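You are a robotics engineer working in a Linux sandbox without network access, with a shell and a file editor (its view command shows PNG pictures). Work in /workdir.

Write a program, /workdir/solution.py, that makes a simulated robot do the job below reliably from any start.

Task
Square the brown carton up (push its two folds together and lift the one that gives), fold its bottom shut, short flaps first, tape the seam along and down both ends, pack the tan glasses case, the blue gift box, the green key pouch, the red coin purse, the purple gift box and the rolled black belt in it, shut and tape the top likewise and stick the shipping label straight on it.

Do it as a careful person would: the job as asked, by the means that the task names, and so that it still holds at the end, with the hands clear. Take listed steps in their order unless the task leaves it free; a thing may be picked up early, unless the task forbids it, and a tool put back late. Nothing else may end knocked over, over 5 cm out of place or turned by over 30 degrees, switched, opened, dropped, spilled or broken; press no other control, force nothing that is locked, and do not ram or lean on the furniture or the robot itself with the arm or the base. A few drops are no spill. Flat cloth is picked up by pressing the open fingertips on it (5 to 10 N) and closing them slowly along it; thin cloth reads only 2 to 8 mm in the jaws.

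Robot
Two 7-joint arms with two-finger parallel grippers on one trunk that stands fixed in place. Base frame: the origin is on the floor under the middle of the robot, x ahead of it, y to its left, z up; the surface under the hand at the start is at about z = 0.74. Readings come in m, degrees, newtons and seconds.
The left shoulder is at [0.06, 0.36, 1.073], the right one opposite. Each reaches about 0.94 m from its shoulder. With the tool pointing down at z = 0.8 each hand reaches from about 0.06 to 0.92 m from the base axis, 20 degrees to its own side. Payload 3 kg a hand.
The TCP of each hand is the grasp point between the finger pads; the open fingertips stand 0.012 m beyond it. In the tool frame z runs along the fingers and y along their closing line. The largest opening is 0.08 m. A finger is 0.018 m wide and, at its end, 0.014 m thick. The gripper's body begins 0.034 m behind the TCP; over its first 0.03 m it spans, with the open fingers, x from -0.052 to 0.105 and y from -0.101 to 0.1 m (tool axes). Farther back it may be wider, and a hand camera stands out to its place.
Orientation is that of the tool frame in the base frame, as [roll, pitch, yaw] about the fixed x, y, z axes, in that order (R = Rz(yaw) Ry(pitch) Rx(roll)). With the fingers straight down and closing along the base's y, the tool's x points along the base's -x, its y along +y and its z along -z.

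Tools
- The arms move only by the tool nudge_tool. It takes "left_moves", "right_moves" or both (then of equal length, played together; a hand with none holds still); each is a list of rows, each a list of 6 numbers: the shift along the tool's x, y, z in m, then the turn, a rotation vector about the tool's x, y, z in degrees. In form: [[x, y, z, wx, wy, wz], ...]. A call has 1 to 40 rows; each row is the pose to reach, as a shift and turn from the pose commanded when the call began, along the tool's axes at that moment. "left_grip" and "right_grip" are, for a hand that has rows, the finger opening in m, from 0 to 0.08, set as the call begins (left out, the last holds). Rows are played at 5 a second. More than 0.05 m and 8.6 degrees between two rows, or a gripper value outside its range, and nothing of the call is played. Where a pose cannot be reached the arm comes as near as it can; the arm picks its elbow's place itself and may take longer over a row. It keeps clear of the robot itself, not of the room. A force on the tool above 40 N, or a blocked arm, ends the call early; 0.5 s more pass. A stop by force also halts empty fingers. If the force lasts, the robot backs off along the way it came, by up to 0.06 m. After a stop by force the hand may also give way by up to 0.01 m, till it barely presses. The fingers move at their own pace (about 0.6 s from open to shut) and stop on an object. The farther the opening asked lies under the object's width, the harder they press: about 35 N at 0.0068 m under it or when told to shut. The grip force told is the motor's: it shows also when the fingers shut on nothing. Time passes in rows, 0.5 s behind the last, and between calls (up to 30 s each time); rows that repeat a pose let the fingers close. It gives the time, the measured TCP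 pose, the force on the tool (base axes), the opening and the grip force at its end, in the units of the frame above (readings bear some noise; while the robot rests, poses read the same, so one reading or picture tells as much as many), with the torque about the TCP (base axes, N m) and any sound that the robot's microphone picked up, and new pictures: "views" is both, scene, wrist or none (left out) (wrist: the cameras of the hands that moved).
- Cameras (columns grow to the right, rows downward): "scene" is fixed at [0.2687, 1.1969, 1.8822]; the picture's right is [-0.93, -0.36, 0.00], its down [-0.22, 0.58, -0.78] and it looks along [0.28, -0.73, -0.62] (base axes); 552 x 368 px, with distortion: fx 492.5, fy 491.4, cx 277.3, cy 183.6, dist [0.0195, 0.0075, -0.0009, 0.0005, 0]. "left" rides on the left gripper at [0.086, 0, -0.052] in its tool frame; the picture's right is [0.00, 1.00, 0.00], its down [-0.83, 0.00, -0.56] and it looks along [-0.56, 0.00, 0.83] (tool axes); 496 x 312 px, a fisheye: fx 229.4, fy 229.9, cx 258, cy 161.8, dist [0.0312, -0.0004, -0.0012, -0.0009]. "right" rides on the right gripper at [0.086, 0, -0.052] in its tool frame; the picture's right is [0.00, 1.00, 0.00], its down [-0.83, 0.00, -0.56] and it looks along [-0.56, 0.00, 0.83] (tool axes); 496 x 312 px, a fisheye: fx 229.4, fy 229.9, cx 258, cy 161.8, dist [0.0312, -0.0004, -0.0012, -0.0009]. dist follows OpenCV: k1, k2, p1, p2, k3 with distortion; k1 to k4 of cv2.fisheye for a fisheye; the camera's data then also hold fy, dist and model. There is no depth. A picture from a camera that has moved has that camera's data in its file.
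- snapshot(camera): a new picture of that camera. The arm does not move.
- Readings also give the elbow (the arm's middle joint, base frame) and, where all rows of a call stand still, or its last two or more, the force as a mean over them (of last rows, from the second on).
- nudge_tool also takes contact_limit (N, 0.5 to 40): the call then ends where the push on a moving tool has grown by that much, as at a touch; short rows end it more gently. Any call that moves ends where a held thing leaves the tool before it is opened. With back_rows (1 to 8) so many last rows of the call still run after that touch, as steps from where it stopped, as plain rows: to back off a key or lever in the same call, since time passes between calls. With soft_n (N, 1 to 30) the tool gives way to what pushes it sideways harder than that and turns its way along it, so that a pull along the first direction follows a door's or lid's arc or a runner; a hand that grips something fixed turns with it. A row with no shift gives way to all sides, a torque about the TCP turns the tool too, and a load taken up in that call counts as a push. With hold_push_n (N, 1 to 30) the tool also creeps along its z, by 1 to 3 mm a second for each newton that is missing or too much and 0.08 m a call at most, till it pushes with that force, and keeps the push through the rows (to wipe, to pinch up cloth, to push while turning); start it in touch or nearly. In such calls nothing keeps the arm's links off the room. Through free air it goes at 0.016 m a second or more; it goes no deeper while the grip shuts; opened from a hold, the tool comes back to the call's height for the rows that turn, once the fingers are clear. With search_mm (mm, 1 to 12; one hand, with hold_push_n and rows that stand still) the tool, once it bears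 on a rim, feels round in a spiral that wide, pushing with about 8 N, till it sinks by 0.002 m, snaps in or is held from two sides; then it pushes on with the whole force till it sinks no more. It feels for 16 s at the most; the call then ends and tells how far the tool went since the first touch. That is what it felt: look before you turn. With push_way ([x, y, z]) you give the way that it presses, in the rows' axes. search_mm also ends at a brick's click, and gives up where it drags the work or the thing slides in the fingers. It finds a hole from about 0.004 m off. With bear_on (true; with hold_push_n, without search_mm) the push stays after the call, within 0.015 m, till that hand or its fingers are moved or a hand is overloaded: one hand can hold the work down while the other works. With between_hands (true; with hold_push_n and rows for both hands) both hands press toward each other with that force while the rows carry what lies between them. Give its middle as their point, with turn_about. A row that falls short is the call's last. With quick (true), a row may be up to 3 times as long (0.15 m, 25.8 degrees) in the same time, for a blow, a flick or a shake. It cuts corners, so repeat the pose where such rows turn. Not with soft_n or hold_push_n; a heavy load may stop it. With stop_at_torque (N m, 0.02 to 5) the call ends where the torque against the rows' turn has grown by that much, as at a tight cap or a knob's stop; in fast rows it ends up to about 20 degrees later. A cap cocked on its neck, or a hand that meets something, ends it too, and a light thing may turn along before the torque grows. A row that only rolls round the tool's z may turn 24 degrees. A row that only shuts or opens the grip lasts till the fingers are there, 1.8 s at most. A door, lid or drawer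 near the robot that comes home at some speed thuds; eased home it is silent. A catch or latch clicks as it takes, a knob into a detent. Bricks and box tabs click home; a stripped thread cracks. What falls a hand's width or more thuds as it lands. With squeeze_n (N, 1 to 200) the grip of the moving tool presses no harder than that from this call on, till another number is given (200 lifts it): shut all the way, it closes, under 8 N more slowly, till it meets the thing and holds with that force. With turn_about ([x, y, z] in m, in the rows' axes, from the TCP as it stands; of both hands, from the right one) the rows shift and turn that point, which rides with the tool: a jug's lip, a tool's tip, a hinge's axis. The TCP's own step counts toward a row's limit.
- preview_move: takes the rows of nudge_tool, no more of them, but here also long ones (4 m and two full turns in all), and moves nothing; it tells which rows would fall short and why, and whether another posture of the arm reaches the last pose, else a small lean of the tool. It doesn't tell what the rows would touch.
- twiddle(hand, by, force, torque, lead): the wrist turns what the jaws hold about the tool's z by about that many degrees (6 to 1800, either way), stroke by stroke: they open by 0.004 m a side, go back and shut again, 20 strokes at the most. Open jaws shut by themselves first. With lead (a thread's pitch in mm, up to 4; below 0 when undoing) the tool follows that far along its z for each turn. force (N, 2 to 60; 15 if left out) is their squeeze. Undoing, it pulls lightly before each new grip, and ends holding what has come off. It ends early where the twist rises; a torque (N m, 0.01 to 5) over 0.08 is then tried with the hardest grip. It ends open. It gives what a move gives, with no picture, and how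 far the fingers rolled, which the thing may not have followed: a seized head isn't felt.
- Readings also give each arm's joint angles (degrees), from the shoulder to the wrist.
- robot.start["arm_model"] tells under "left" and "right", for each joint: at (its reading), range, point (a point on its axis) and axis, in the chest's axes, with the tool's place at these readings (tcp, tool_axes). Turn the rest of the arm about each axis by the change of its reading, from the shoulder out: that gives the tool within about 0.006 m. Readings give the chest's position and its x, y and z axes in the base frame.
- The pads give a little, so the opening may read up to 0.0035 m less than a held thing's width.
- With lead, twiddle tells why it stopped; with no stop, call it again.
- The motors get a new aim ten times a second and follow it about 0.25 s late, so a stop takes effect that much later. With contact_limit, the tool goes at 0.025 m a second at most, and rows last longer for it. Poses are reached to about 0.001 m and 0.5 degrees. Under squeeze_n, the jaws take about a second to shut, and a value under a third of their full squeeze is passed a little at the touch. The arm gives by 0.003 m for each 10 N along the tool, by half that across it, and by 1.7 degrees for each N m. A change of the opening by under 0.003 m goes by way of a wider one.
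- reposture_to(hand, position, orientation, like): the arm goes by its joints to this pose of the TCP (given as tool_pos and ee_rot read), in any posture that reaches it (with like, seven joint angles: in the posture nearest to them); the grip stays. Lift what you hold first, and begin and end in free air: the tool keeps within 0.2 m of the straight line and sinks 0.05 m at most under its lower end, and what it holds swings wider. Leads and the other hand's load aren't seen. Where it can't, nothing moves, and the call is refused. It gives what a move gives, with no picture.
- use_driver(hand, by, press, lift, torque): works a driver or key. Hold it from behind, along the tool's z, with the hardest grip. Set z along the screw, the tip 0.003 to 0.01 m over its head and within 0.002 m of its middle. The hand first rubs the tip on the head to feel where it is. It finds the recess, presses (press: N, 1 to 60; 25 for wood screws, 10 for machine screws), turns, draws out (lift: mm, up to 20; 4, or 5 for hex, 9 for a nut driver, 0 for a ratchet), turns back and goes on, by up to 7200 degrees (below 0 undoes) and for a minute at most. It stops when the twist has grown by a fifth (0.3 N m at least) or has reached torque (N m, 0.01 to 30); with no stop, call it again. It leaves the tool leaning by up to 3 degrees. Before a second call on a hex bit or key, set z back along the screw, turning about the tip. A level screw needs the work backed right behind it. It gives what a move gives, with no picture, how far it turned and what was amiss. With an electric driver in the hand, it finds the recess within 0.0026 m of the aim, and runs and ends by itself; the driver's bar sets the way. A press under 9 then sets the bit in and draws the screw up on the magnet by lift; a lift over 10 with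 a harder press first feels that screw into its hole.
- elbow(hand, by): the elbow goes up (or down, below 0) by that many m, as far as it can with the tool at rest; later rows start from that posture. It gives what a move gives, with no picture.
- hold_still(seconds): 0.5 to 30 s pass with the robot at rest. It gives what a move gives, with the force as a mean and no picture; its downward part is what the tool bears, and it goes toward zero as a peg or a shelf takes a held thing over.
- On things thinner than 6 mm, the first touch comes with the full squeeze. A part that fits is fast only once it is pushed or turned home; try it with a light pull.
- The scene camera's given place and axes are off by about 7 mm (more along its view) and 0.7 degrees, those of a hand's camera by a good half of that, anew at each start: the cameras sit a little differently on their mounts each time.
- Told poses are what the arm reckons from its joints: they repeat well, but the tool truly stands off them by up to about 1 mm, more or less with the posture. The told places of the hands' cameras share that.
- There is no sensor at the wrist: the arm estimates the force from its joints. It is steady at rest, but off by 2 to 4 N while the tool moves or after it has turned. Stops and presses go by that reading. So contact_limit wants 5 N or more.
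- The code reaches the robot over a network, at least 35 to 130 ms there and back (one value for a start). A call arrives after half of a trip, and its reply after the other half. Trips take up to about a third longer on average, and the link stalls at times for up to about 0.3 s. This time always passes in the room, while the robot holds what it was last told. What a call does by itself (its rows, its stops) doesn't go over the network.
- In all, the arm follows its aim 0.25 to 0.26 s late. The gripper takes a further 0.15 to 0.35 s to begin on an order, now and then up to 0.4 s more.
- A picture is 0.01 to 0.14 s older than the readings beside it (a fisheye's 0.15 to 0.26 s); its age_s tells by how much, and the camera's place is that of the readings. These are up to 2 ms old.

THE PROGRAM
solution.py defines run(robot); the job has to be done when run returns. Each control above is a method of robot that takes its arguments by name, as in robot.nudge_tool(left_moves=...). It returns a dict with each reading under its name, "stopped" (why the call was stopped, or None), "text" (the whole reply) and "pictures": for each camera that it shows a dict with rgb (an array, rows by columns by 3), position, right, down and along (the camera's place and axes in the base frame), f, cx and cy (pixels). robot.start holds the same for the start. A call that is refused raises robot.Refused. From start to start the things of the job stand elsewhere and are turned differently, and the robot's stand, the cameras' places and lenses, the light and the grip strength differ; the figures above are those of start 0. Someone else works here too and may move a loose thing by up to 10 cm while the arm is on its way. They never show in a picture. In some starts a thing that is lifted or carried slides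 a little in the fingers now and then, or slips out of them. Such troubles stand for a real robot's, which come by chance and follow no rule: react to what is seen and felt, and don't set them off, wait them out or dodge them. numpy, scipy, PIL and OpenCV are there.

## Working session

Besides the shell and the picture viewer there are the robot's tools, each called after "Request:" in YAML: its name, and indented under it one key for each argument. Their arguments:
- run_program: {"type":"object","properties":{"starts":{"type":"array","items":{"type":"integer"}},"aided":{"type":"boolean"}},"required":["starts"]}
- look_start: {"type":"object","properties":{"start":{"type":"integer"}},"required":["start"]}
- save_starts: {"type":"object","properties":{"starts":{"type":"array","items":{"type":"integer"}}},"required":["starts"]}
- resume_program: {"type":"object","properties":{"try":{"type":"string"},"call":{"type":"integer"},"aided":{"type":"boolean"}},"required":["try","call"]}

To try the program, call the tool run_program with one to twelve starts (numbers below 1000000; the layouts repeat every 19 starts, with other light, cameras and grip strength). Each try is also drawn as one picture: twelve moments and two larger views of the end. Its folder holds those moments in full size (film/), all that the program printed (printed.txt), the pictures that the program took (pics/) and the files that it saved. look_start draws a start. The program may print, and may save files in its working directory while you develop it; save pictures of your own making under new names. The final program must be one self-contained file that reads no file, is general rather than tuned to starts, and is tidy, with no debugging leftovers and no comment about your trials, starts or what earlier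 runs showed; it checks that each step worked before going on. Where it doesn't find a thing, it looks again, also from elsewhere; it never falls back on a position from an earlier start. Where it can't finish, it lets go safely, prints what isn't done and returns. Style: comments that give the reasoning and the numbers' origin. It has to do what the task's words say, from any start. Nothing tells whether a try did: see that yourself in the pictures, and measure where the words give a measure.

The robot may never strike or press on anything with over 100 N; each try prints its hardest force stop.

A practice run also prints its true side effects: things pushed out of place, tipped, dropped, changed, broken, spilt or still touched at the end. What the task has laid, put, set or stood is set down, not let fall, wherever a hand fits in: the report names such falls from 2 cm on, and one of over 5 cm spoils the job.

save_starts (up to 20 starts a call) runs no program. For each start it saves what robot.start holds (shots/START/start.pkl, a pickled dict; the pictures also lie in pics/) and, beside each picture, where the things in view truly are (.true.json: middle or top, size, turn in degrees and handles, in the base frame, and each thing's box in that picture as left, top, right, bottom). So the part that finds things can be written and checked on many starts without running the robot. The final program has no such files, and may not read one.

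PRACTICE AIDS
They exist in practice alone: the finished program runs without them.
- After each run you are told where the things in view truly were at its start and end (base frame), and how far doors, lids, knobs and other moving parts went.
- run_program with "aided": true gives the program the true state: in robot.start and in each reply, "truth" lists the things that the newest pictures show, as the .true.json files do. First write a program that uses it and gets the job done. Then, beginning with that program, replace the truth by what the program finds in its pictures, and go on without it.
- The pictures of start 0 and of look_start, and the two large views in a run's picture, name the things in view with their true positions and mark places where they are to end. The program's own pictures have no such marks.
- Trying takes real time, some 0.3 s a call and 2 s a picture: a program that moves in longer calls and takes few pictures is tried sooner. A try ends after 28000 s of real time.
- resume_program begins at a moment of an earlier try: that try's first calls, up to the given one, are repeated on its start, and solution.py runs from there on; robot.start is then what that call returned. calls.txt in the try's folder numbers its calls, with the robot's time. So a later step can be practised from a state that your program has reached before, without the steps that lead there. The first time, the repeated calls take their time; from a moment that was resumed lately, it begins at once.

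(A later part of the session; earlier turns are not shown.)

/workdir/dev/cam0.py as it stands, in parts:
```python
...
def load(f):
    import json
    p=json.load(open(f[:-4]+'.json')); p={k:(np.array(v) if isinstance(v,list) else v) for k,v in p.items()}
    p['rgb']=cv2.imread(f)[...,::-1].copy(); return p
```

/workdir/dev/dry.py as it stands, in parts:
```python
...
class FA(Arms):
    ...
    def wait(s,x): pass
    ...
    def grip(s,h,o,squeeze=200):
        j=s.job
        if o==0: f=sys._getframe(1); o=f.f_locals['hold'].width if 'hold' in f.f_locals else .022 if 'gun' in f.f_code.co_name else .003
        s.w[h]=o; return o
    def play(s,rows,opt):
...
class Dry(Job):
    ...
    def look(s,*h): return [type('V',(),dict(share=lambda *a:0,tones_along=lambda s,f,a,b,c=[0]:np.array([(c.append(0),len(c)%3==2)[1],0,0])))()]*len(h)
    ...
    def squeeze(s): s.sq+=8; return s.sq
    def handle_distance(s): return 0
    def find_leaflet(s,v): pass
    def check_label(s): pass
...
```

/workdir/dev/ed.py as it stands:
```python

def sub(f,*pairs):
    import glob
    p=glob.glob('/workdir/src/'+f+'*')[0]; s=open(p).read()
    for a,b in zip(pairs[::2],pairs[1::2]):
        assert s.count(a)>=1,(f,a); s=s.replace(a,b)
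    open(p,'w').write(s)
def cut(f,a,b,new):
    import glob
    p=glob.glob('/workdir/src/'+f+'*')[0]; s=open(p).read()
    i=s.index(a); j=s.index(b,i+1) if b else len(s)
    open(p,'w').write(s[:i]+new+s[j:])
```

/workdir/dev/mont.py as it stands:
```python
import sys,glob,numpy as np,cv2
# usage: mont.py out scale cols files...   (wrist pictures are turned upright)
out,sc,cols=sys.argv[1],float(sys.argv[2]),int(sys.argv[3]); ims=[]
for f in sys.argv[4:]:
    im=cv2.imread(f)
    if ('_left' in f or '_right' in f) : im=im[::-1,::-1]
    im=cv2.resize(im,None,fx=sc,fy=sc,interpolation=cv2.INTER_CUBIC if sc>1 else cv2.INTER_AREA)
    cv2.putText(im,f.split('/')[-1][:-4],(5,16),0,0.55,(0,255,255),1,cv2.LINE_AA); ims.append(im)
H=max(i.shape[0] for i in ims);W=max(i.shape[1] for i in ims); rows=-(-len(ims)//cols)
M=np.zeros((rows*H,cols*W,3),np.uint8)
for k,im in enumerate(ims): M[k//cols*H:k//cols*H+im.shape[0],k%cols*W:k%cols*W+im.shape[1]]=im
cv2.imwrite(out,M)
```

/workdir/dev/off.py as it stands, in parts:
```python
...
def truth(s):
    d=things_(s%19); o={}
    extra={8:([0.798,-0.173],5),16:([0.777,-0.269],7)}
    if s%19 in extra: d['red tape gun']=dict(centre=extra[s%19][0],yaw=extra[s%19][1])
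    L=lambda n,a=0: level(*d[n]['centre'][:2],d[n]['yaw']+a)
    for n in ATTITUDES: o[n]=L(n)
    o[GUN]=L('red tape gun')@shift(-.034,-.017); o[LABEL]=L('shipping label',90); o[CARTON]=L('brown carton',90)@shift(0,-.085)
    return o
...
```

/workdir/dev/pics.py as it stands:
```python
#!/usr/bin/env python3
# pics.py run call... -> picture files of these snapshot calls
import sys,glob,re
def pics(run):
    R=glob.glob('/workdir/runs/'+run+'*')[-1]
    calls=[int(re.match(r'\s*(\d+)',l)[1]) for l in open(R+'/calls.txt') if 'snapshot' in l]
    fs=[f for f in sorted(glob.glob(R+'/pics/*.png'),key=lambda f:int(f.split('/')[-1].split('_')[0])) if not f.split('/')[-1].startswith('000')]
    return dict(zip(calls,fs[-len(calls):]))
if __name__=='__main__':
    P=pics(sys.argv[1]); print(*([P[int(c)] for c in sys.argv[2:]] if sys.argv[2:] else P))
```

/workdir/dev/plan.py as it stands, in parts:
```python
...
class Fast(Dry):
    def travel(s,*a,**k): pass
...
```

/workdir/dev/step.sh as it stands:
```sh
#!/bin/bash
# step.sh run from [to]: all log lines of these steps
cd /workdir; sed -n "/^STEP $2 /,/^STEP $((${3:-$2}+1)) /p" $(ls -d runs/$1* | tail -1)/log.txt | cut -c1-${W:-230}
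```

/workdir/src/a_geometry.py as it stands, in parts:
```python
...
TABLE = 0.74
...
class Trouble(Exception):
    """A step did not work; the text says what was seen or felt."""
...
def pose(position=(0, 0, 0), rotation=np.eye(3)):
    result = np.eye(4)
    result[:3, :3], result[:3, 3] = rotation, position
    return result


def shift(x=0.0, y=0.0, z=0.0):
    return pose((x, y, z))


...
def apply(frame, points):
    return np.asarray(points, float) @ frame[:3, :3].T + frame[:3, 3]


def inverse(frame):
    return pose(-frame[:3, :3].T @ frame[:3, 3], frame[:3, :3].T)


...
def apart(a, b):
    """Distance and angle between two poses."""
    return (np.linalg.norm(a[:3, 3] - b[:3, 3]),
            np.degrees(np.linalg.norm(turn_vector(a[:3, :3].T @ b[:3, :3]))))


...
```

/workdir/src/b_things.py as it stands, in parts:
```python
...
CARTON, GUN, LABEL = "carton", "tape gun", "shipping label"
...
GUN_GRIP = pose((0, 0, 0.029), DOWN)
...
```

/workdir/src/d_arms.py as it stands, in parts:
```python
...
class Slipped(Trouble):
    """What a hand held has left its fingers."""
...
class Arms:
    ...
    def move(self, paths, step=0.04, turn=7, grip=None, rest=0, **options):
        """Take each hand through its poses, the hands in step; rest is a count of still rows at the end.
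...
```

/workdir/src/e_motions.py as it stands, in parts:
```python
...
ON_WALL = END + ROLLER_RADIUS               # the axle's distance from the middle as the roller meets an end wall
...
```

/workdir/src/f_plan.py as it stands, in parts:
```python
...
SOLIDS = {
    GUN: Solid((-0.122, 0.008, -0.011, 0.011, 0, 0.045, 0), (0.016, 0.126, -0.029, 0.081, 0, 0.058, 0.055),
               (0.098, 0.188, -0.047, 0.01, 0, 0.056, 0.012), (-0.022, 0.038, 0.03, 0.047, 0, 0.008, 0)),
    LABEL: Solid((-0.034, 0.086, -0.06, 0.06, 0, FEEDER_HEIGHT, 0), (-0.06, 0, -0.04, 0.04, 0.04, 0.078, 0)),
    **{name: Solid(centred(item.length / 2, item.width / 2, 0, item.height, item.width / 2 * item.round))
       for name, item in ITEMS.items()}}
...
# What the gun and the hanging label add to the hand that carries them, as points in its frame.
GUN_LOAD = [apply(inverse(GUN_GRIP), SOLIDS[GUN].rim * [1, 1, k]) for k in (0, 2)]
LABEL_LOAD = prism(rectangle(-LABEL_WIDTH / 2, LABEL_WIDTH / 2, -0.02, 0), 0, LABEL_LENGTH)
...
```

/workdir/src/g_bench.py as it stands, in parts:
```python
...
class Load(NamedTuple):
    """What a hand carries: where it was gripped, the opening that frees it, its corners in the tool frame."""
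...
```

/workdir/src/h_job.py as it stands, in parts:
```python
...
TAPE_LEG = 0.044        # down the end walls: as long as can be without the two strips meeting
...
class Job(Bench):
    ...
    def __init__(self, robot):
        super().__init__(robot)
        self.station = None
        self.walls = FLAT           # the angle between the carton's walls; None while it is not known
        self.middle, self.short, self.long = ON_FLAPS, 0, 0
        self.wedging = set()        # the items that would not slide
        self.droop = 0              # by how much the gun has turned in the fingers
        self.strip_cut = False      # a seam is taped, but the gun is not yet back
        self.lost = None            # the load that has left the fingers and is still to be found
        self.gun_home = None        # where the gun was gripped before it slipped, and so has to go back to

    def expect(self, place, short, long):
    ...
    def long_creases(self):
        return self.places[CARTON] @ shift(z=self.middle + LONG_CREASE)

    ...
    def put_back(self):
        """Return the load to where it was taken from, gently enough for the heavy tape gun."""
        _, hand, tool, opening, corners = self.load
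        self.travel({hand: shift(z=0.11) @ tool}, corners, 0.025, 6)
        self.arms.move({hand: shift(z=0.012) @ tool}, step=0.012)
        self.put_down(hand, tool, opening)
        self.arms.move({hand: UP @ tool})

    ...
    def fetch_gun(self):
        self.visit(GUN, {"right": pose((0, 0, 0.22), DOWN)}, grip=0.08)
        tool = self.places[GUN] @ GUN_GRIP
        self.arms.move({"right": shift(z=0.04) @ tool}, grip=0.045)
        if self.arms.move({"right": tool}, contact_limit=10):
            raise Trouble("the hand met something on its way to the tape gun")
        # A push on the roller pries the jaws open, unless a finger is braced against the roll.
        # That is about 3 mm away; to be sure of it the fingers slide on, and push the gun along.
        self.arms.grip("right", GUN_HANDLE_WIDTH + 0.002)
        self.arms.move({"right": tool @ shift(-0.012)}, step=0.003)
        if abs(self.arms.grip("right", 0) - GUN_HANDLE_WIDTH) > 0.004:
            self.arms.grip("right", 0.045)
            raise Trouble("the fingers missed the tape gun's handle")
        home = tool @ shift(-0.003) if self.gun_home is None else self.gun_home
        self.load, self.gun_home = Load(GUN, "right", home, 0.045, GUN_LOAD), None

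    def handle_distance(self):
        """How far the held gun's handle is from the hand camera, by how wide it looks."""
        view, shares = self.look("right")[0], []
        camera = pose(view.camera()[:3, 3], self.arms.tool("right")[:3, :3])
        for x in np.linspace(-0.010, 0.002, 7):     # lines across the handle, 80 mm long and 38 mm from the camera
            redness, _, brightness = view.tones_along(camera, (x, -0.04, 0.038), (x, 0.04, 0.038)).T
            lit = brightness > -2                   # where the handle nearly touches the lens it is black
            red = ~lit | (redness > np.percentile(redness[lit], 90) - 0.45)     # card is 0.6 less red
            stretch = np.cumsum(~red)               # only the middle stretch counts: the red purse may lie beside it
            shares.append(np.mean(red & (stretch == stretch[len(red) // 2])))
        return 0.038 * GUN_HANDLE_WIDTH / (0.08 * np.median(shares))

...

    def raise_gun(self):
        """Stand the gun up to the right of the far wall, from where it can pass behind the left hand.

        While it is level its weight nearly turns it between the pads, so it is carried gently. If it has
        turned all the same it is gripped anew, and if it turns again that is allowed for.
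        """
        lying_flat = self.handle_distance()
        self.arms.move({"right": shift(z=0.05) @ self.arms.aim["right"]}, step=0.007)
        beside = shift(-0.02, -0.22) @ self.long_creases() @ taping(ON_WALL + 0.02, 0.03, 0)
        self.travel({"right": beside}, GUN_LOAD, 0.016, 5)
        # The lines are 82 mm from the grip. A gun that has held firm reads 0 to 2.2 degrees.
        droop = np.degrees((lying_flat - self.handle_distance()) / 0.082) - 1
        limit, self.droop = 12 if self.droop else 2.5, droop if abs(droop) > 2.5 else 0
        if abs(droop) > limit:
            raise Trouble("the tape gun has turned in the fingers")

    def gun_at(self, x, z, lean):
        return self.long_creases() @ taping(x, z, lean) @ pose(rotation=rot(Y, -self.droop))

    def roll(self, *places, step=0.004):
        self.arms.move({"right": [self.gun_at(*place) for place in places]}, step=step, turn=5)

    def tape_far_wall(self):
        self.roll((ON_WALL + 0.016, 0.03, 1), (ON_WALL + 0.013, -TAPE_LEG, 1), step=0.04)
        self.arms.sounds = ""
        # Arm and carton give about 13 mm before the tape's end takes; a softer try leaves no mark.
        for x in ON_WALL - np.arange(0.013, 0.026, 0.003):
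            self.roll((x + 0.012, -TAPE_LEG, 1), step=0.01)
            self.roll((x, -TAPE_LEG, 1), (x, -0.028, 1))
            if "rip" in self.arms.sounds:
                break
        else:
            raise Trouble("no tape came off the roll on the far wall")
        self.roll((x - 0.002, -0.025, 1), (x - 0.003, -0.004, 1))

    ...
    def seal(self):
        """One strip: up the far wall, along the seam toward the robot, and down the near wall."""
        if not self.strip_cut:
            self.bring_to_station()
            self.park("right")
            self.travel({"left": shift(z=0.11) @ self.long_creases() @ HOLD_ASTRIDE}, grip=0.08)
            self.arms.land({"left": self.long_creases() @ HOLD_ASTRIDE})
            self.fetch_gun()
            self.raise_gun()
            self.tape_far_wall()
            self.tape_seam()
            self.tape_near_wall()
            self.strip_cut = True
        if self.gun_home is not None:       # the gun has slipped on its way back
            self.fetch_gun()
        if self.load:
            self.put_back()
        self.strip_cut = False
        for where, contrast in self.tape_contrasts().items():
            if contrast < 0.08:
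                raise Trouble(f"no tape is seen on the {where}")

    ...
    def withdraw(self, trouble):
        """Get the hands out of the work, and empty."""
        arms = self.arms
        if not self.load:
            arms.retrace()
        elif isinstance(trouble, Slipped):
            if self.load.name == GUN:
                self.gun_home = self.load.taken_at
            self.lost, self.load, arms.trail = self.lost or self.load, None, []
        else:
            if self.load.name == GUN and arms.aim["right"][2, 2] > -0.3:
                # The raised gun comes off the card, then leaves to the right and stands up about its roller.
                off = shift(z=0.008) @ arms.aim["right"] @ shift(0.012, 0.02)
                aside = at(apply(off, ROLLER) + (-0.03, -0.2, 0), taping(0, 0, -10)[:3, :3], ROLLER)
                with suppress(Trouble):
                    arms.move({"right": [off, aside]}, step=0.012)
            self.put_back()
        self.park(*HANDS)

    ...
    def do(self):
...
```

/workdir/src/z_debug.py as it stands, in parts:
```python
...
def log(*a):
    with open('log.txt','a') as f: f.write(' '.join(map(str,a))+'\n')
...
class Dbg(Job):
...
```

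```bash
cd /workdir; W=260 dev/step.sh 075_start321 21 | head -70
```

```text
STEP 21 tape the top @414
 c415 t1144 |L 610 239 1068 F0,-2,-1 w80 |R 610 -141 1068 F0,0,0 w80 
 c416 snap ftf=50 btf=49 rtf=89 ltf=89
LOC carton (640 45 -10.2) err(-2 1 -0) off 4 f0.81
 c418 t1150 |R 561 -380 1080 F3,-1,0 w80 
 c419 t1154 |L 577 56 964 F1,-4,2 w80 
 c420 t1157 |L 579 55 861 F-1,-3,15 w79 
 c421 t1160 |R 762 -184 960 F1,0,2 w80 
 c422 snap rtf=90 btf=89 ftf=90
LOC tape (760 -183 -2.6) off 3 f0.95
 c423 t1162 |R 760 -184 809 F1,-1,0 w45 
 c424 t1164 |R 760 -184 769 F-3,1,0 w45 
 c425 t1165 |R 759 -184 769 F-3,0,0 w24 
 c426 t1167 |R 772 -184 769 F-2,2,-2 w24 
 c427 t1168 |R 772 -185 768 F0,3,-2 w22 T-0.2,-0.1,0.1 w22.0 
 c429 t1170 |R 772 -184 819 F0,2,-4 w22 T-0.3,0.1,0.1 w22.0 
 c430 t1178 |R 808 -210 1043 F0,2,-2 w22 T-0.5,-0.0,0.2 w22.0 
droop -0.8
 c432 t1181 |R 828 14 1043 F3,3,4 w22 T-0.4,-0.1,0.4 w22.4 thud STOP stopped in row 8 (right hand): the force on the tool passed its limit at 43 N (the readings are from after the stop); the commanded pose is now the measured one
TROUBLE a move was stopped: stopped in row 8 (right hand): the force on the tool passed its limit at 43 N (the readings are from after the stop); the commanded pose is now the measured one
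Trying to tape the top: a move was stopped: stopped in row 8 (right hand): the force on the tool passed its limit at 43 N (the readings are from after the stop); the commanded pose is now the measured one.
 c433 t1185 |R 787 -181 1067 F1,3,-2 w22 T-0.4,-0.0,0.2 w22.4 
 c434 t1192 |R 763 -185 880 F1,2,-1 w22 T-0.5,-0.2,0.1 w22.0 
 c435 t1194 |R 762 -182 781 F0,3,-2 w22 T-0.6,-0.2,-0.0 w22.0 
 c436 t1195 |R 761 -183 770 F-3,0,0 w22 T-0.2,-0.6,-0.0 w22.0 
 c437 t1196 |R 761 -182 768 F0,-1,0 w45 
 c438 t1198 |R 761 -183 837 F-1,0,0 w45 
 c439 t1201 |L 561 379 1086 F-3,-4,2 w80 |R 562 -382 1079 F-1,-1,0 w80 
 c440 t1202 reposture_to |R 560 -380 1080 F-2,-1,0 w80 
 c441 t1207 |L 610 235 1068 F-1,-2,0 w80 |R 611 -146 1068 F-1,-2,1 w80 
 c442 snap ftf=53 btf=53 rtf=89
LOC carton (640 44 -10.0) err(-2 0 -0) off 1 f0.67 s0.90 f0.67 f0.67 f0.69
STEP 21 tape the top @443
 c444 t1211 |L 610 235 1068 F-1,-2,0 w80 |R 610 -146 1068 F-2,0,2 w80 
LOC carton (639 45 -10.0) err(-3 1 -0) off 0 f0.68 s0.91 f0.67 f0.43 f0.69
 c447 t1217 |R 559 -379 1080 F0,0,0 w80 
 c448 t1222 |L 576 56 965 F-2,-5,2 w80 
 c449 t1224 |L 579 54 860 F-2,-3,13 w79 
 c450 t1227 |R 760 -184 961 F-2,-1,1 w80 
 c451 snap rtf=90 btf=90 ftf=90
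LOC tape (881 -188 -2.5) off 122 f0.18 s0.82 f0.96
 c452 t1230 |R 842 -186 959 F-3,-1,1 w80  SHORT right hand out of reach, approached as far as the arm can: row 7 (row 7: the arm is stretched; short by 0.01 m and 0.0 degrees)
 c453 t1234 reposture_to |R 560 -380 1081 F-1,-1,1 w80 
 c454 t1238 |R 845 -208 973 F-2,0,1 w80  SHORT right hand out of reach, approached as far as the arm can: row 16 (row 16: the arm is stretched; short by 0.02 m and 0.0 degrees)
TROUBLE a hand could not reach its pose
Trying to tape the top: a hand could not reach its pose.
 c455 t1242 |R 559 -381 1081 F-2,1,-1 w80 
 c456 t1245 |L 559 380 1079 F-1,-5,1 w80 
 c457 t1246 reposture_to |L 560 380 1080 F0,-5,2 w80 
 c458 t1251 |L 609 234 1067 F-2,-1,-1 w80 |R 610 -146 1069 F-3,0,2 w80 
 c459 snap btf=53 ftf=53 rtf=89
LOC carton (639 44 -10.0) err(-3 0 0) off 0 f0.69 s0.91 f0.70 f0.42 f0.72
STEP 21 tape the top @460
 c461 t1255 |L 610 235 1068 F-1,-1,-2 w80 |R 610 -146 1069 F-2,0,2 w80 
LOC carton (639 45 -10.0) err(-3 1 -0) off 0 f0.70 s0.91 f0.70 f0.36 f0.70
 c464 t1261 |R 558 -379 1080 F-1,0,0 w80 
 c465 t1266 |L 578 56 964 F0,-4,3 w80 
 c466 t1268 |L 578 55 860 F-3,-3,14 w79 
 c467 t1272 |R 845 -209 973 F0,0,-2 w80  SHORT right hand out of reach, approached as far as the arm can: row 16 (row 16: the arm is stretched; short by 0.019 m and 0.0 degrees)
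 c468 t1276 reposture_to |R 559 -380 1080 F-1,1,0 w80 
 c469 t1280 |R 845 -210 973 F-1,0,0 w80  SHORT right hand out of reach, approached as far as the arm can: row 16 (row 16: the arm is stretched; short by 0.02 m and 0.0 degrees)
TROUBLE a hand could not reach its pose
Trying to tape the top: a hand could not reach its pose.
 c470 t1284 |R 559 -381 1080 F0,-1,0 w80 
 c471 t1287 |L 559 380 1080 F-2,-6,3 w80 
 c472 t1292 |L 610 234 1068 F-2,-2,-1 w80 |R 610 -146 1067 F-2,0,0 w80 
LOC carton (639 45 -10.0) err(-3 1 -0) off 0 f0.70 s0.91 f0.70 f0.40 f0.68
STEP 21 tape the top @474
 c475 t1296 |L 610 235 1068 F0,-3,1 w80 |R 609 -145 1068 F-3,0,1 w80 
LOC carton (639 44 -9.8) err(-3 0 0) off 1 f0.70 s0.91 f0.70 f0.42 f0.71
```

```bash
cd /workdir; grep -B3 -A1 -h 'left the tool' runs/075_start{315,319,322,327}/log.txt | grep -v '^TROUBLE' | cut -c1-125
```

```text
 c92 t291 |R 729 -217 769 F0,-1,-1 w24 
 c93 t292 |R 729 -217 770 F1,-1,-1 w22 T0.2,0.1,-0.1 w22.0 
 c95 t295 |R 729 -217 822 F1,-1,-1 w28 
 c96 t296 |R 729 -218 845 F1,-1,0 w0  STOP stopped in row 3 (right hand): the held thing left the tool; the commanded pose is
--
 c121 t341 |R 722 -230 769 F-3,2,0 w24 
 c122 t342 |R 722 -230 769 F-2,1,0 w22 T-0.2,-0.1,-0.2 w22.0 
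 c124 t344 |R 722 -230 819 F-1,2,-4 w22 T-0.2,-0.0,0.1 w21.9 
 c125 t346 |R 733 -231 883 F-1,2,0 w0  STOP stopped in row 8 (right hand): the held thing left the tool; the commanded pose i
--
 c149 t390 |R 713 -300 769 F0,0,1 w24 
 c150 t392 |R 724 -296 770 F-1,2,0 w24 
 c151 t392 |R 724 -296 769 F0,2,1 w22 T-0.3,-0.4,-0.0 w22.0 
 c153 t395 |R 724 -296 819 F0,2,1 w0  STOP stopped in row 8 (right hand): the held thing left the tool; the commanded pose is
--
 c481 t1205 |R 724 -215 769 F-2,2,2 w24 
 c482 t1206 |R 724 -214 769 F1,2,1 w22 T-0.4,-0.3,-0.2 w21.9 
 c484 t1208 |R 723 -214 819 F0,1,-3 w22 T-0.3,0.1,0.0 w21.9 
 c485 t1211 |R 742 -219 890 F-1,1,0 w0  STOP stopped in row 10 (right hand): the held thing left the tool; the commanded pose
--
 c545 t1326 |R 427 -130 1016 F-1,2,-5 w22 T-0.0,0.1,-0.4 w22.0 
 c546 t1327 |L 688 84 925 F-1,-1,0 w80 
 c547 t1333 |R 715 -214 879 F-1,2,0 w0 
 c548 t1334 |R 715 -214 879 F-1,1,0 w0  STOP stopped in row 1 (right hand): the held thing left the tool; the commanded pose 
--
 c281 t683 |R 830 -486 763 F1,1,1 w63 
 c282 t685 |R 829 -486 762 F1,1,-2 w45 
 c283 t686 |R 829 -486 832 F1,0,-2 w37 
 c284 t687 |R 824 -474 883 F0,0,-2 w0  STOP stopped in row 3 (right hand): the held thing left the tool; the commanded pose i
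--
 c371 t997 |R 727 -312 769 F0,2,1 w24 
 c372 t998 |R 726 -312 770 F0,1,0 w22 T-0.2,-0.1,-0.2 w22.2 
 c374 t1001 |R 726 -312 819 F1,1,-5 w22 T-0.1,0.2,-0.1 w21.9 
 c375 t1005 |R 753 -298 929 F-1,0,0 w0  STOP stopped in row 15 (right hand): the held thing left the tool; the commanded pose
--
 c89 t292 |R 718 -317 769 F0,-1,1 w24 
 c90 t293 |R 730 -316 769 F-1,-1,-1 w24 
 c91 t294 |R 730 -317 769 F-1,0,-1 w22 T0.1,-0.1,-0.1 w22.0 
 c93 t297 |R 730 -317 820 F0,0,-2 w0  STOP stopped in row 8 (right hand): the held thing left the tool; the commanded pose is
--
 c245 t610 |R 639 -485 797 F0,0,-1 w58 
 c246 t613 |R 630 -491 758 F1,-1,2 w58 
 c247 t614 |R 630 -491 758 F1,-1,2 w40 
 c248 t617 |R 630 -490 828 F1,0,0 w0  STOP stopped in row 3 (right hand): the held thing left the tool; the commanded pose is
--
 c314 t769 |L 806 687 764 F0,1,0 w74 
 c315 t770 |L 806 687 765 F0,1,1 w55 
 c316 t771 |L 806 687 834 F0,1,-1 w55 
 c317 t774 |L 746 510 919 F0,-1,1 w0 thud STOP stopped in row 8 (left hand): the held thing left the tool; the commanded pose
--
 c389 t1063 |R 729 -100 769 F-2,0,1 w24 
 c390 t1064 |R 729 -101 769 F-2,-2,2 w22 T0.1,-0.2,-0.2 w22.1 
 c392 t1066 |R 729 -100 820 F0,0,0 w30 
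 c393 t1068 |R 729 -100 842 F0,0,0 w0  STOP stopped in row 3 (right hand): the held thing left the tool; the commanded pose i
```

```bash
cd /workdir; python3 dev/mont.py v/a.png 1 3 $(python3 dev/pics.py 075_start321 422 428 431 443 451) runs/075_start321/film/$(ls runs/075_start321/film | tail -1); ls runs/075_start321/film; grep -A3 '^droop' runs/075_start321/log.txt | head -4; cat src/b_things.py | sed -n 60,132p | grep -n -i -A3 gun
```

```text
00_0s.png
01_58s.png
02_89s.png
03_179s.png
04_230s.png
05_331s.png
06_416s.png
07_589s.png
08_731s.png
09_1051s.png
10_1234s.png
11_1370s.png
droop -0.5
 c113 t350 |R 822 8 1052 F1,2,-3 w22 T-0.4,-0.2,0.3 w22.0 
 c114 t351 |R 809 11 1053 F2,1,-1 w22 T-0.6,-0.2,0.3 w22.0 
 c115 t353 |R 799 12 1068 F9,0,-1 w22 T-1.1,-1.2,0.2 w22.0 rip
4:CARTON, GUN, LABEL = "carton", "tape gun", "shipping label"
5-ITEMS = {
6-    GREEN: Item(["green"], 0.084, 0.040, 0.022, padded=True),
7-    PURSE: Item(["red"], 0.074, 0.050, 0.024, padded=True),
--
19:# The gun lies on its side. It is gripped as near its heavy roll as the fingers fit; its frame is on
20-# the table under that place, x toward the roller. It is known by its red handle and hub.
21:GUN_GRIP = pose((0, 0, 0.029), DOWN)
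22:GUN_HANDLE_WIDTH = 0.022
23:GUN_SHAPE = Shape(["red"], [0.042], [prism(rectangle(-0.120, 0.008, -0.011, 0.011), 0.015, 0.043),
24-                                     prism(disc(0.071, 0.026, 0.038), 0.053, 0.055)])
25-
26-# The label's frame is on the table under its middle, x from its free end into the feeder.
```

View /workdir/v/a.png

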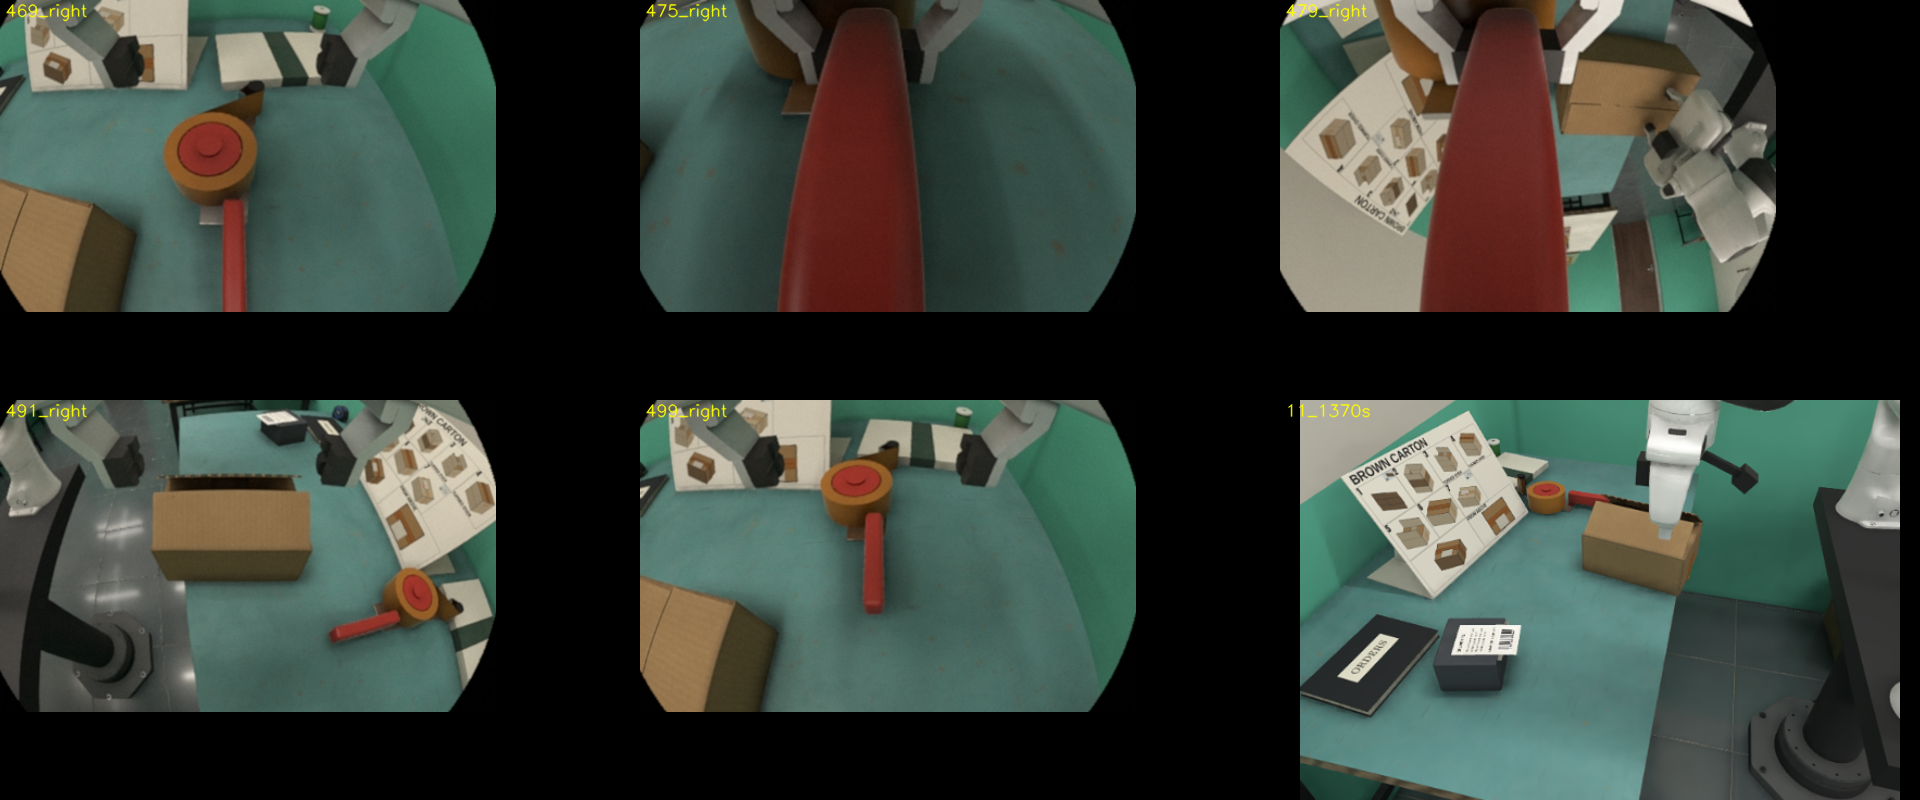

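```bash
cd /workdir; grep -B4 'droop -17' runs/075_start315/log.txt | cut -c1-100; python3 dev/t14.py 075_start315; python3 dev/mont.py v/a.png 0.8 4 runs/072_start306/pics/{134,13[78]}_right.png runs/072_start309/pics/{147,15[01]}_right.png runs/068_start206/pics/{384,38[78]}_right.png $(python3 dev/pics.py 075_start315 $(grep -B4 'droop -17' runs/075_start315/log.txt | awk 'NR==4{n=substr($1,2); print n-2, n+1}'))
```

```text
 c454 t1143 |R 726 -216 770 F-1,0,0 w24 
 c455 t1144 |R 726 -216 769 F0,0,0 w22 T-0.1,-0.1,-0.1 w22.0 
 c457 t1147 |R 725 -215 819 F1,-1,-3 w22 T0.2,0.2,-0.1 w21.9 
 c458 t1155 |R 813 -231 1043 F1,0,-7 w22 T0.1,-0.2,-0.1 w21.9 
droop -17.1
075_start315 211:0.0/0.6(36) 504:-15.3/-15.3(35) 562:0.6/0.6(35)
```

View /workdir/v/a.png

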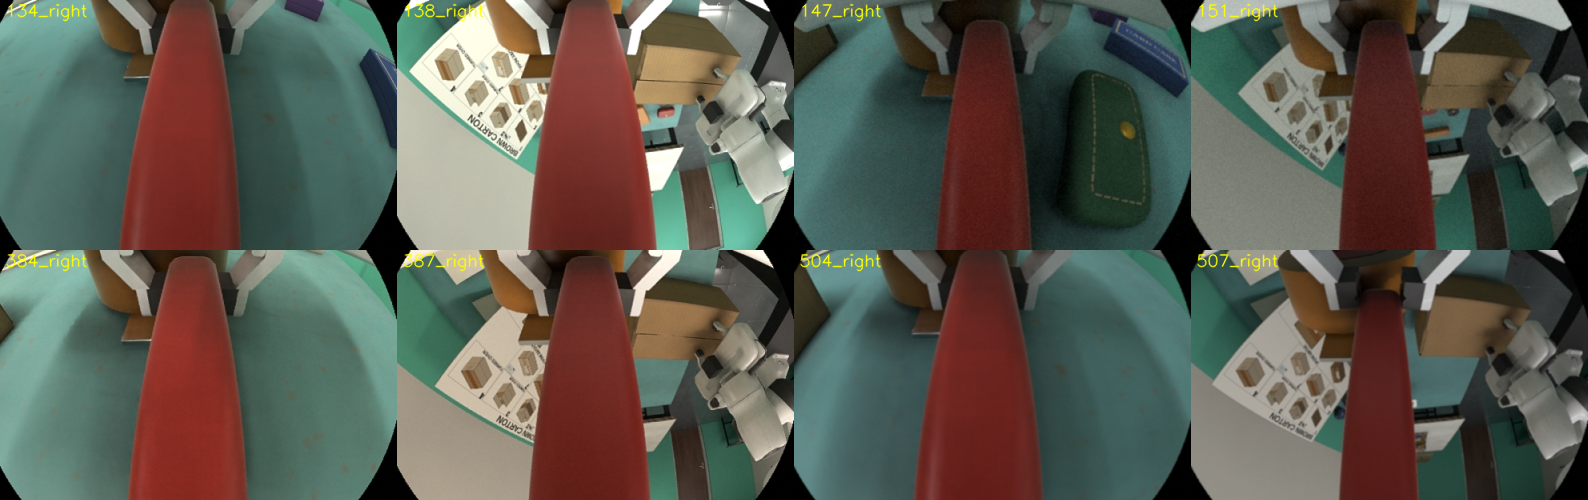

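```bash
cd /workdir; cat v/plan1.txt | cut -c1-160; python3 - <<'E'
exec(open('/workdir/dev/ed.py').read())
sub('h_','''        self.gun_home = None        # where the gun was gripped before it slipped, and so has to go back to
''','''        self.gun_home = None        # where the gun was first gripped for this seam, and so has to go back to
''','''        home = tool @ shift(-0.003) if self.gun_home is None else self.gun_home
        self.load, self.gun_home = Load(GUN, "right", home, 0.045, GUN_LOAD), None
''','''        if self.gun_home is None:
            self.gun_home = tool @ shift(-0.003)
        self.load = Load(GUN, "right", self.gun_home, 0.045, GUN_LOAD)

    def gun_has_slid(self, view):
        """Whether the handle's end, 123 mm behind the grip, has come into view. If so, the load is noted as it now is."""
        share = view.share(["red"], apply(self.arms.tool("right"), np.linspace((0, 0, -0.014), (0.085, 0, -0.014), 50)))
        slid = 0.123 - 0.085 * share if share < 0.95 else 0
        self.load = self.load._replace(taken_at=self.gun_home @ shift(slid), corners=GUN_LOAD - slid * X)
        return slid > 0
''','''    def handle_distance(self):
        """How far the held gun's handle is from the hand camera, by how wide it looks."""
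        view, shares = self.look("right")[0], []
        camera = pose(view.camera()[:3, 3], self.arms.tool("right")[:3, :3])
''','''    def handle_distance(self, view):
        """How far the held gun's handle is from the hand camera, by how wide it looks."""
        camera, shares = pose(view.camera()[:3, 3], self.arms.tool("right")[:3, :3]), []
''','''        _, hand, tool, opening, corners = self.load
''','''        if self.load.name == GUN:
            self.gun_has_slid(*self.look("right"))
        _, hand, tool, opening, corners = self.load
''','''        self.roll((ON_WALL + 0.016, 0.03, 1), (ON_WALL + 0.013, -TAPE_LEG, 1), step=0.04)
''','','''        if not self.strip_cut:
            self.bring''','''        if self.strip_cut:      # the gun has slipped on its way back
            self.fetch_gun()
        else:
            self.bring''','''        if self.gun_home is not None:       # the gun has slipped on its way back
            self.fetch_gun()
        if self.load:
            self.put_back()
        self.strip_cut = False
''','''        self.put_back()
        self.strip_cut, self.gun_home = False, None
''')
cut('h_','    def raise_gun','    def gun_at','''    def raise_gun(self):
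        """Stand the gun up to the right of the carton, and bring it behind the left hand to the far wall.

        While it is level its weight nearly turns it between the pads, so it is carried gently, and only just
        above the items. If it has turned all the same it is gripped anew, and if it turns again that is allowed for.
        """
        lying_flat, low = self.handle_distance(*self.look("right")), TABLE + 0.06 - self.long_creases()[2, 3]
        self.arms.move({"right": shift(z=0.05) @ self.arms.aim["right"]}, step=0.007)
        self.travel({"right": shift(-0.02, -0.22) @ self.gun_at(ON_WALL + 0.02, low, 0)}, GUN_LOAD, 0.016, 5)
        self.roll((ON_WALL + 0.016, low, 1), (ON_WALL + 0.013, -TAPE_LEG, 1), step=0.04)
        view, = self.look("right")
        if self.gun_has_slid(view):
            raise Trouble("the tape gun has slid in the fingers")
        # The lines are 82 mm from the grip. A gun that has held firm reads 0 to 2.6 degrees.
        droop = np.degrees((lying_flat - self.handle_distance(view)) / 0.082) - 1
        limit, self.droop = 12 if self.droop else 2.5, droop if 2.5 < abs(droop) < 12 else 0
        if abs(droop) > limit:
            raise Trouble("the tape gun has turned in the fingers")

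''')
sub('f_','GUN_LOAD = [apply(inverse(GUN_GRIP), SOLIDS[GUN].rim * [1, 1, k]) for k in (0, 2)]','GUN_LOAD = np.array([apply(inverse(GUN_GRIP), SOLIDS[GUN].rim * [1, 1, k]) for k in (0, 2)])')
sub('z_','''    def handle_distance(s):
        r=super().handle_distance()''','''    def gun_has_slid(s,v):
        r=super().gun_has_slid(v); log('slid %.0f'%(1000*apart(s.load.taken_at,s.gun_home)[0])); return r
    def handle_distance(s,v):
        r=super().handle_distance(v)''')
E
sed -i 's/def handle_distance(s): return 0/def handle_distance(s,v): return 0\n    def gun_has_slid(s,v): return False/' dev/dry.py; OMP_NUM_THREADS=1 python3 dev/dry.py "range(19)" | sed 's/2:l arm-carton@square_up[0-9]* -*[0-9]*,* //'; cat dev/x_drop.py dev/x1.py src/mk.py; grep -h '^STEP \(7\|21\) ' runs/075_start{317,318,320}/log.txt
```

```text
1008 1 t32 8 TROUBLE 14 the fingers cannot get at the green key pouch {}
1087 4 t33 7 TROUBLE 16 the fingers cannot get at the purple gift box {(12, 'moved blue'): np.float64(673.6238400544936)}
1101 18 t28 7 TROUBLE 12 the fingers cannot get at the blue gift box {}
0 st-0.00 t38 sh5 1:l shipping@slide127 1, 
1 st-0.00 t32 sh5 17:l arm-carton@pick87 -3 
2 st-0.00 t20 sh2 
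3 st-0.00 t22 sh3 
4 st0.16 t22 sh3 
5 st0.07 t16 sh2 
6 st-0.00 t32 sh3 
7 st0.12 t17 sh2 
8 st0.04 t23 sh3 
9 st0.01 t30 sh4 
10 st-0.00 t17 sh2 17:l shipping@pick95 0 
11 st0.03 t20 sh3 
12 st0.03 t23 sh3 
13 st0.01 t19 sh3 
14 st0.04 t16 sh2 
15 st-0.00 t15 sh2 
16 st-0.00 t12 sh1 16:r j7@pack583 5 
17 st0.05 t17 sh2 
18 st-0.00 t12 sh1 

def drop(job,name,x,y,yaw,z=.95):
    h=lambda: packing_hold(name,job.places[name],job.obstacles(name))
    for _ in range(3):
        if not job.free_item(name,job.obstacles()[-1:],h): raise Trouble('no hold')
        hold=h()
        if job.approach(name,hold): break
    job.pick(name,hold)
    job.travel({hold.hand: level(x,y,yaw,z-.02)@grasping(ITEMS[name],0)},job.load.corners)
    job.arms.grip(hold.hand,.08); job._load,job.load=job.load,None; job.arms.wait(1)
    job.arms.move({hold.hand:shift(z=.08)@job.arms.aim[hold.hand]},rest=2); job.arms.settle(hold.hand); job.look(hold.hand)
    return job.arms.robot.truth.get(name)
def record(job,names):
    job._sv=1; job.arms.robot.truth={}
    for views in job.overview(): pass
    job._sv=0
    pickle.dump(dict(names=names,views=[v.src for v in views],mounts=job.mounts,places=job.places,truth=job.arms.robot.truth,bare=job.bare),open('fall_%d.pkl'%job.arms.robot.n,'wb'))
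    for n in names: log({k:v for k,v in job.arms.robot.truth.get(n,{}).items() if k!='box'})
def awkward(job,name,spot,rng,z=.94,n=4):
    for _ in range(n):
        try: t=drop(job,name,*spot(),rng.uniform(-35,35),z)
        except Trouble as e: log('T',name,e); job.load=None; return
        if not t: log('unseen',name); return
        job.places[name]=level(*t['centre'][:2],t['yaw']); log('fell',name,t['centre'])
        if abs(t['centre'][2]-TABLE-ITEMS[name].height/2)>.003: return t

def recover(job,name,load):
    job.lost=load
    for _ in range(2):
        try: job.park(*HANDS); job.take_stock(); return log('RECOVERED',name)
        except Trouble as e: log('T',e); job.withdraw(e)
    job.lost=None
def test(job,name,spot,rng,z=.94,n=4,want=lambda t:True):
    for _ in range(n):
        if name not in job.places: return
        try: t=drop(job,name,*spot(),rng.uniform(-25,25),z)
        except Trouble as e: log('T',name,e); job.withdraw(e); job.take_stock(); continue
        log('fell',name,t and (t['centre'],t['yaw'],t['tilt']))
        if t and abs(t['centre'][2]-TABLE-ITEMS[name].height/2)<.002: job.places[name]=level(*t['centre'][:2],t['yaw']); continue
        recover(job,name,job._load)
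        if not t or want(t): return
def experiment(job):
    rng=np.random.default_rng(1); U=rng.uniform
    g=job.places[GUN]; P=lambda *p: apply(g,(*p,0))[:2]; tilted=lambda t:10<t['tilt']%90<80
    test(job,GREEN,lambda:P(U(-.09,-.02),U(-.018,-.005)),rng)
    test(job,BLUE,lambda:(.64,U(-.15,-.12)),rng,.97)
    test(job,PURSE,lambda:job.places[CASE][:2,3]+U(-.04,.04,2),rng,want=tilted)
    test(job,BLUE,lambda:P(U(-.07,-.02),U(-.025,-.012)),rng,want=tilted)
    test(job,BELT,lambda:(.64,U(.12,.16)),rng,.97)
#!/usr/bin/env python3
# mk.py final | mk.py LAST [state.pkl] [experiment.py]
import sys,glob,base64,pickle,zlib
src=''.join(open(f).read() for f in sorted(glob.glob('/workdir/src/[a-y]_*.py')))
if sys.argv[1]!='final':
    st=[a for a in sys.argv if a.endswith('.pkl')]; first=n0=0; S=''
    if st: b=open(st[0],'rb').read(); first,n0,_=pickle.loads(b); S=base64.b64encode(zlib.compress(b)).decode()
    src+='\nHALT=%d'%('halt' in sys.argv)+'\nFIRST,LAST,N0,STATE=%d,%s,%d,%r\n'%(first,sys.argv[1],n0,S)+open('/workdir/src/z_debug.py').read()
    for a in sys.argv[2:]:
        if a.endswith('.py'): src+=open(a).read()
compile(src,'s','exec'); open('/workdir/solution.py','w').write(src); G={'__name__':'x'}; exec(src,G)
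import dis,builtins
def lint(c):
    for i in dis.get_instructions(c):
        if i.opname=='LOAD_GLOBAL' and i.argval not in G and not hasattr(builtins,i.argval) and i.argval!='experiment': print('UNDEFINED',i.argval,c.co_name)
    for k in c.co_consts:
        if hasattr(k,'co_code'): lint(k)
lint(compile(src,'s','exec'))
STEP 7 tape the bottom @90
STEP 21 tape the top @334
STEP 7 tape the bottom @77
STEP 21 tape the top @334
STEP 7 tape the bottom @78
STEP 21 tape the top @326
```

```bash
cd /workdir; pgrep -f plan.py | wc -l; cat > dev/x2.py <<'E'

def experiment(job):
    global TRIES
    TRIES=7
    arms=job.arms; play=arms.play; S=dict(todo=None,n=0)
    def hooked(rows,opt):
        f=__import__('sys')._getframe(1); names=[]
        while f: names.append(f.f_code.co_name); f=f.f_back
        if 'raise_gun' in names:
            if S['todo'] is None:
                K={(821,357):['side',.55,.8],(856,486):[1.0,.65,.9],(830,424):[.45,.75,'wall'],(857,453):[.95,.6,.85],(848,350):[.5,.7,'wall'],(839,538):['side',.88,'wall']}
                S['todo']=K[min(K,key=lambda k:np.hypot(*(job.places[LABEL][:2,3]*1000-k)))]
            t=S['todo'] and S['todo'][0]
            if t and ('roll' if isinstance(t,str) else 'travel') in names and S.get('load') is not job.load:
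                S['todo'].pop(0); S['load']=job.load; k=round(len(rows)*{'side':.4,'wall':1}.get(t,t)); play(rows[:k],opt)
                log('DROP',t,'pitch %.0f'%np.degrees(np.arcsin(arms.aim['right'][2,0])))
                arms.grip('right',.029); w=arms.grip('right',0); arms.wait(1)
                if w<.01: raise Slipped('test slip')
                return play(rows[k:]+rows[-1:],opt)
        return play(rows,opt)
    arms.play=hooked
    sv=job.survey
    def survey(names):
        try: return sv(names)
        finally:
            t=arms.robot.truth.get('red tape gun'); log('GUN',t and {k:v for k,v in t.items() if k in('centre','yaw','tilt','size')})
    Dbg.survey=lambda s,n: survey(n)
    job.do()
E
src/mk.py 7 dev/x2.py
```

```text
3
```

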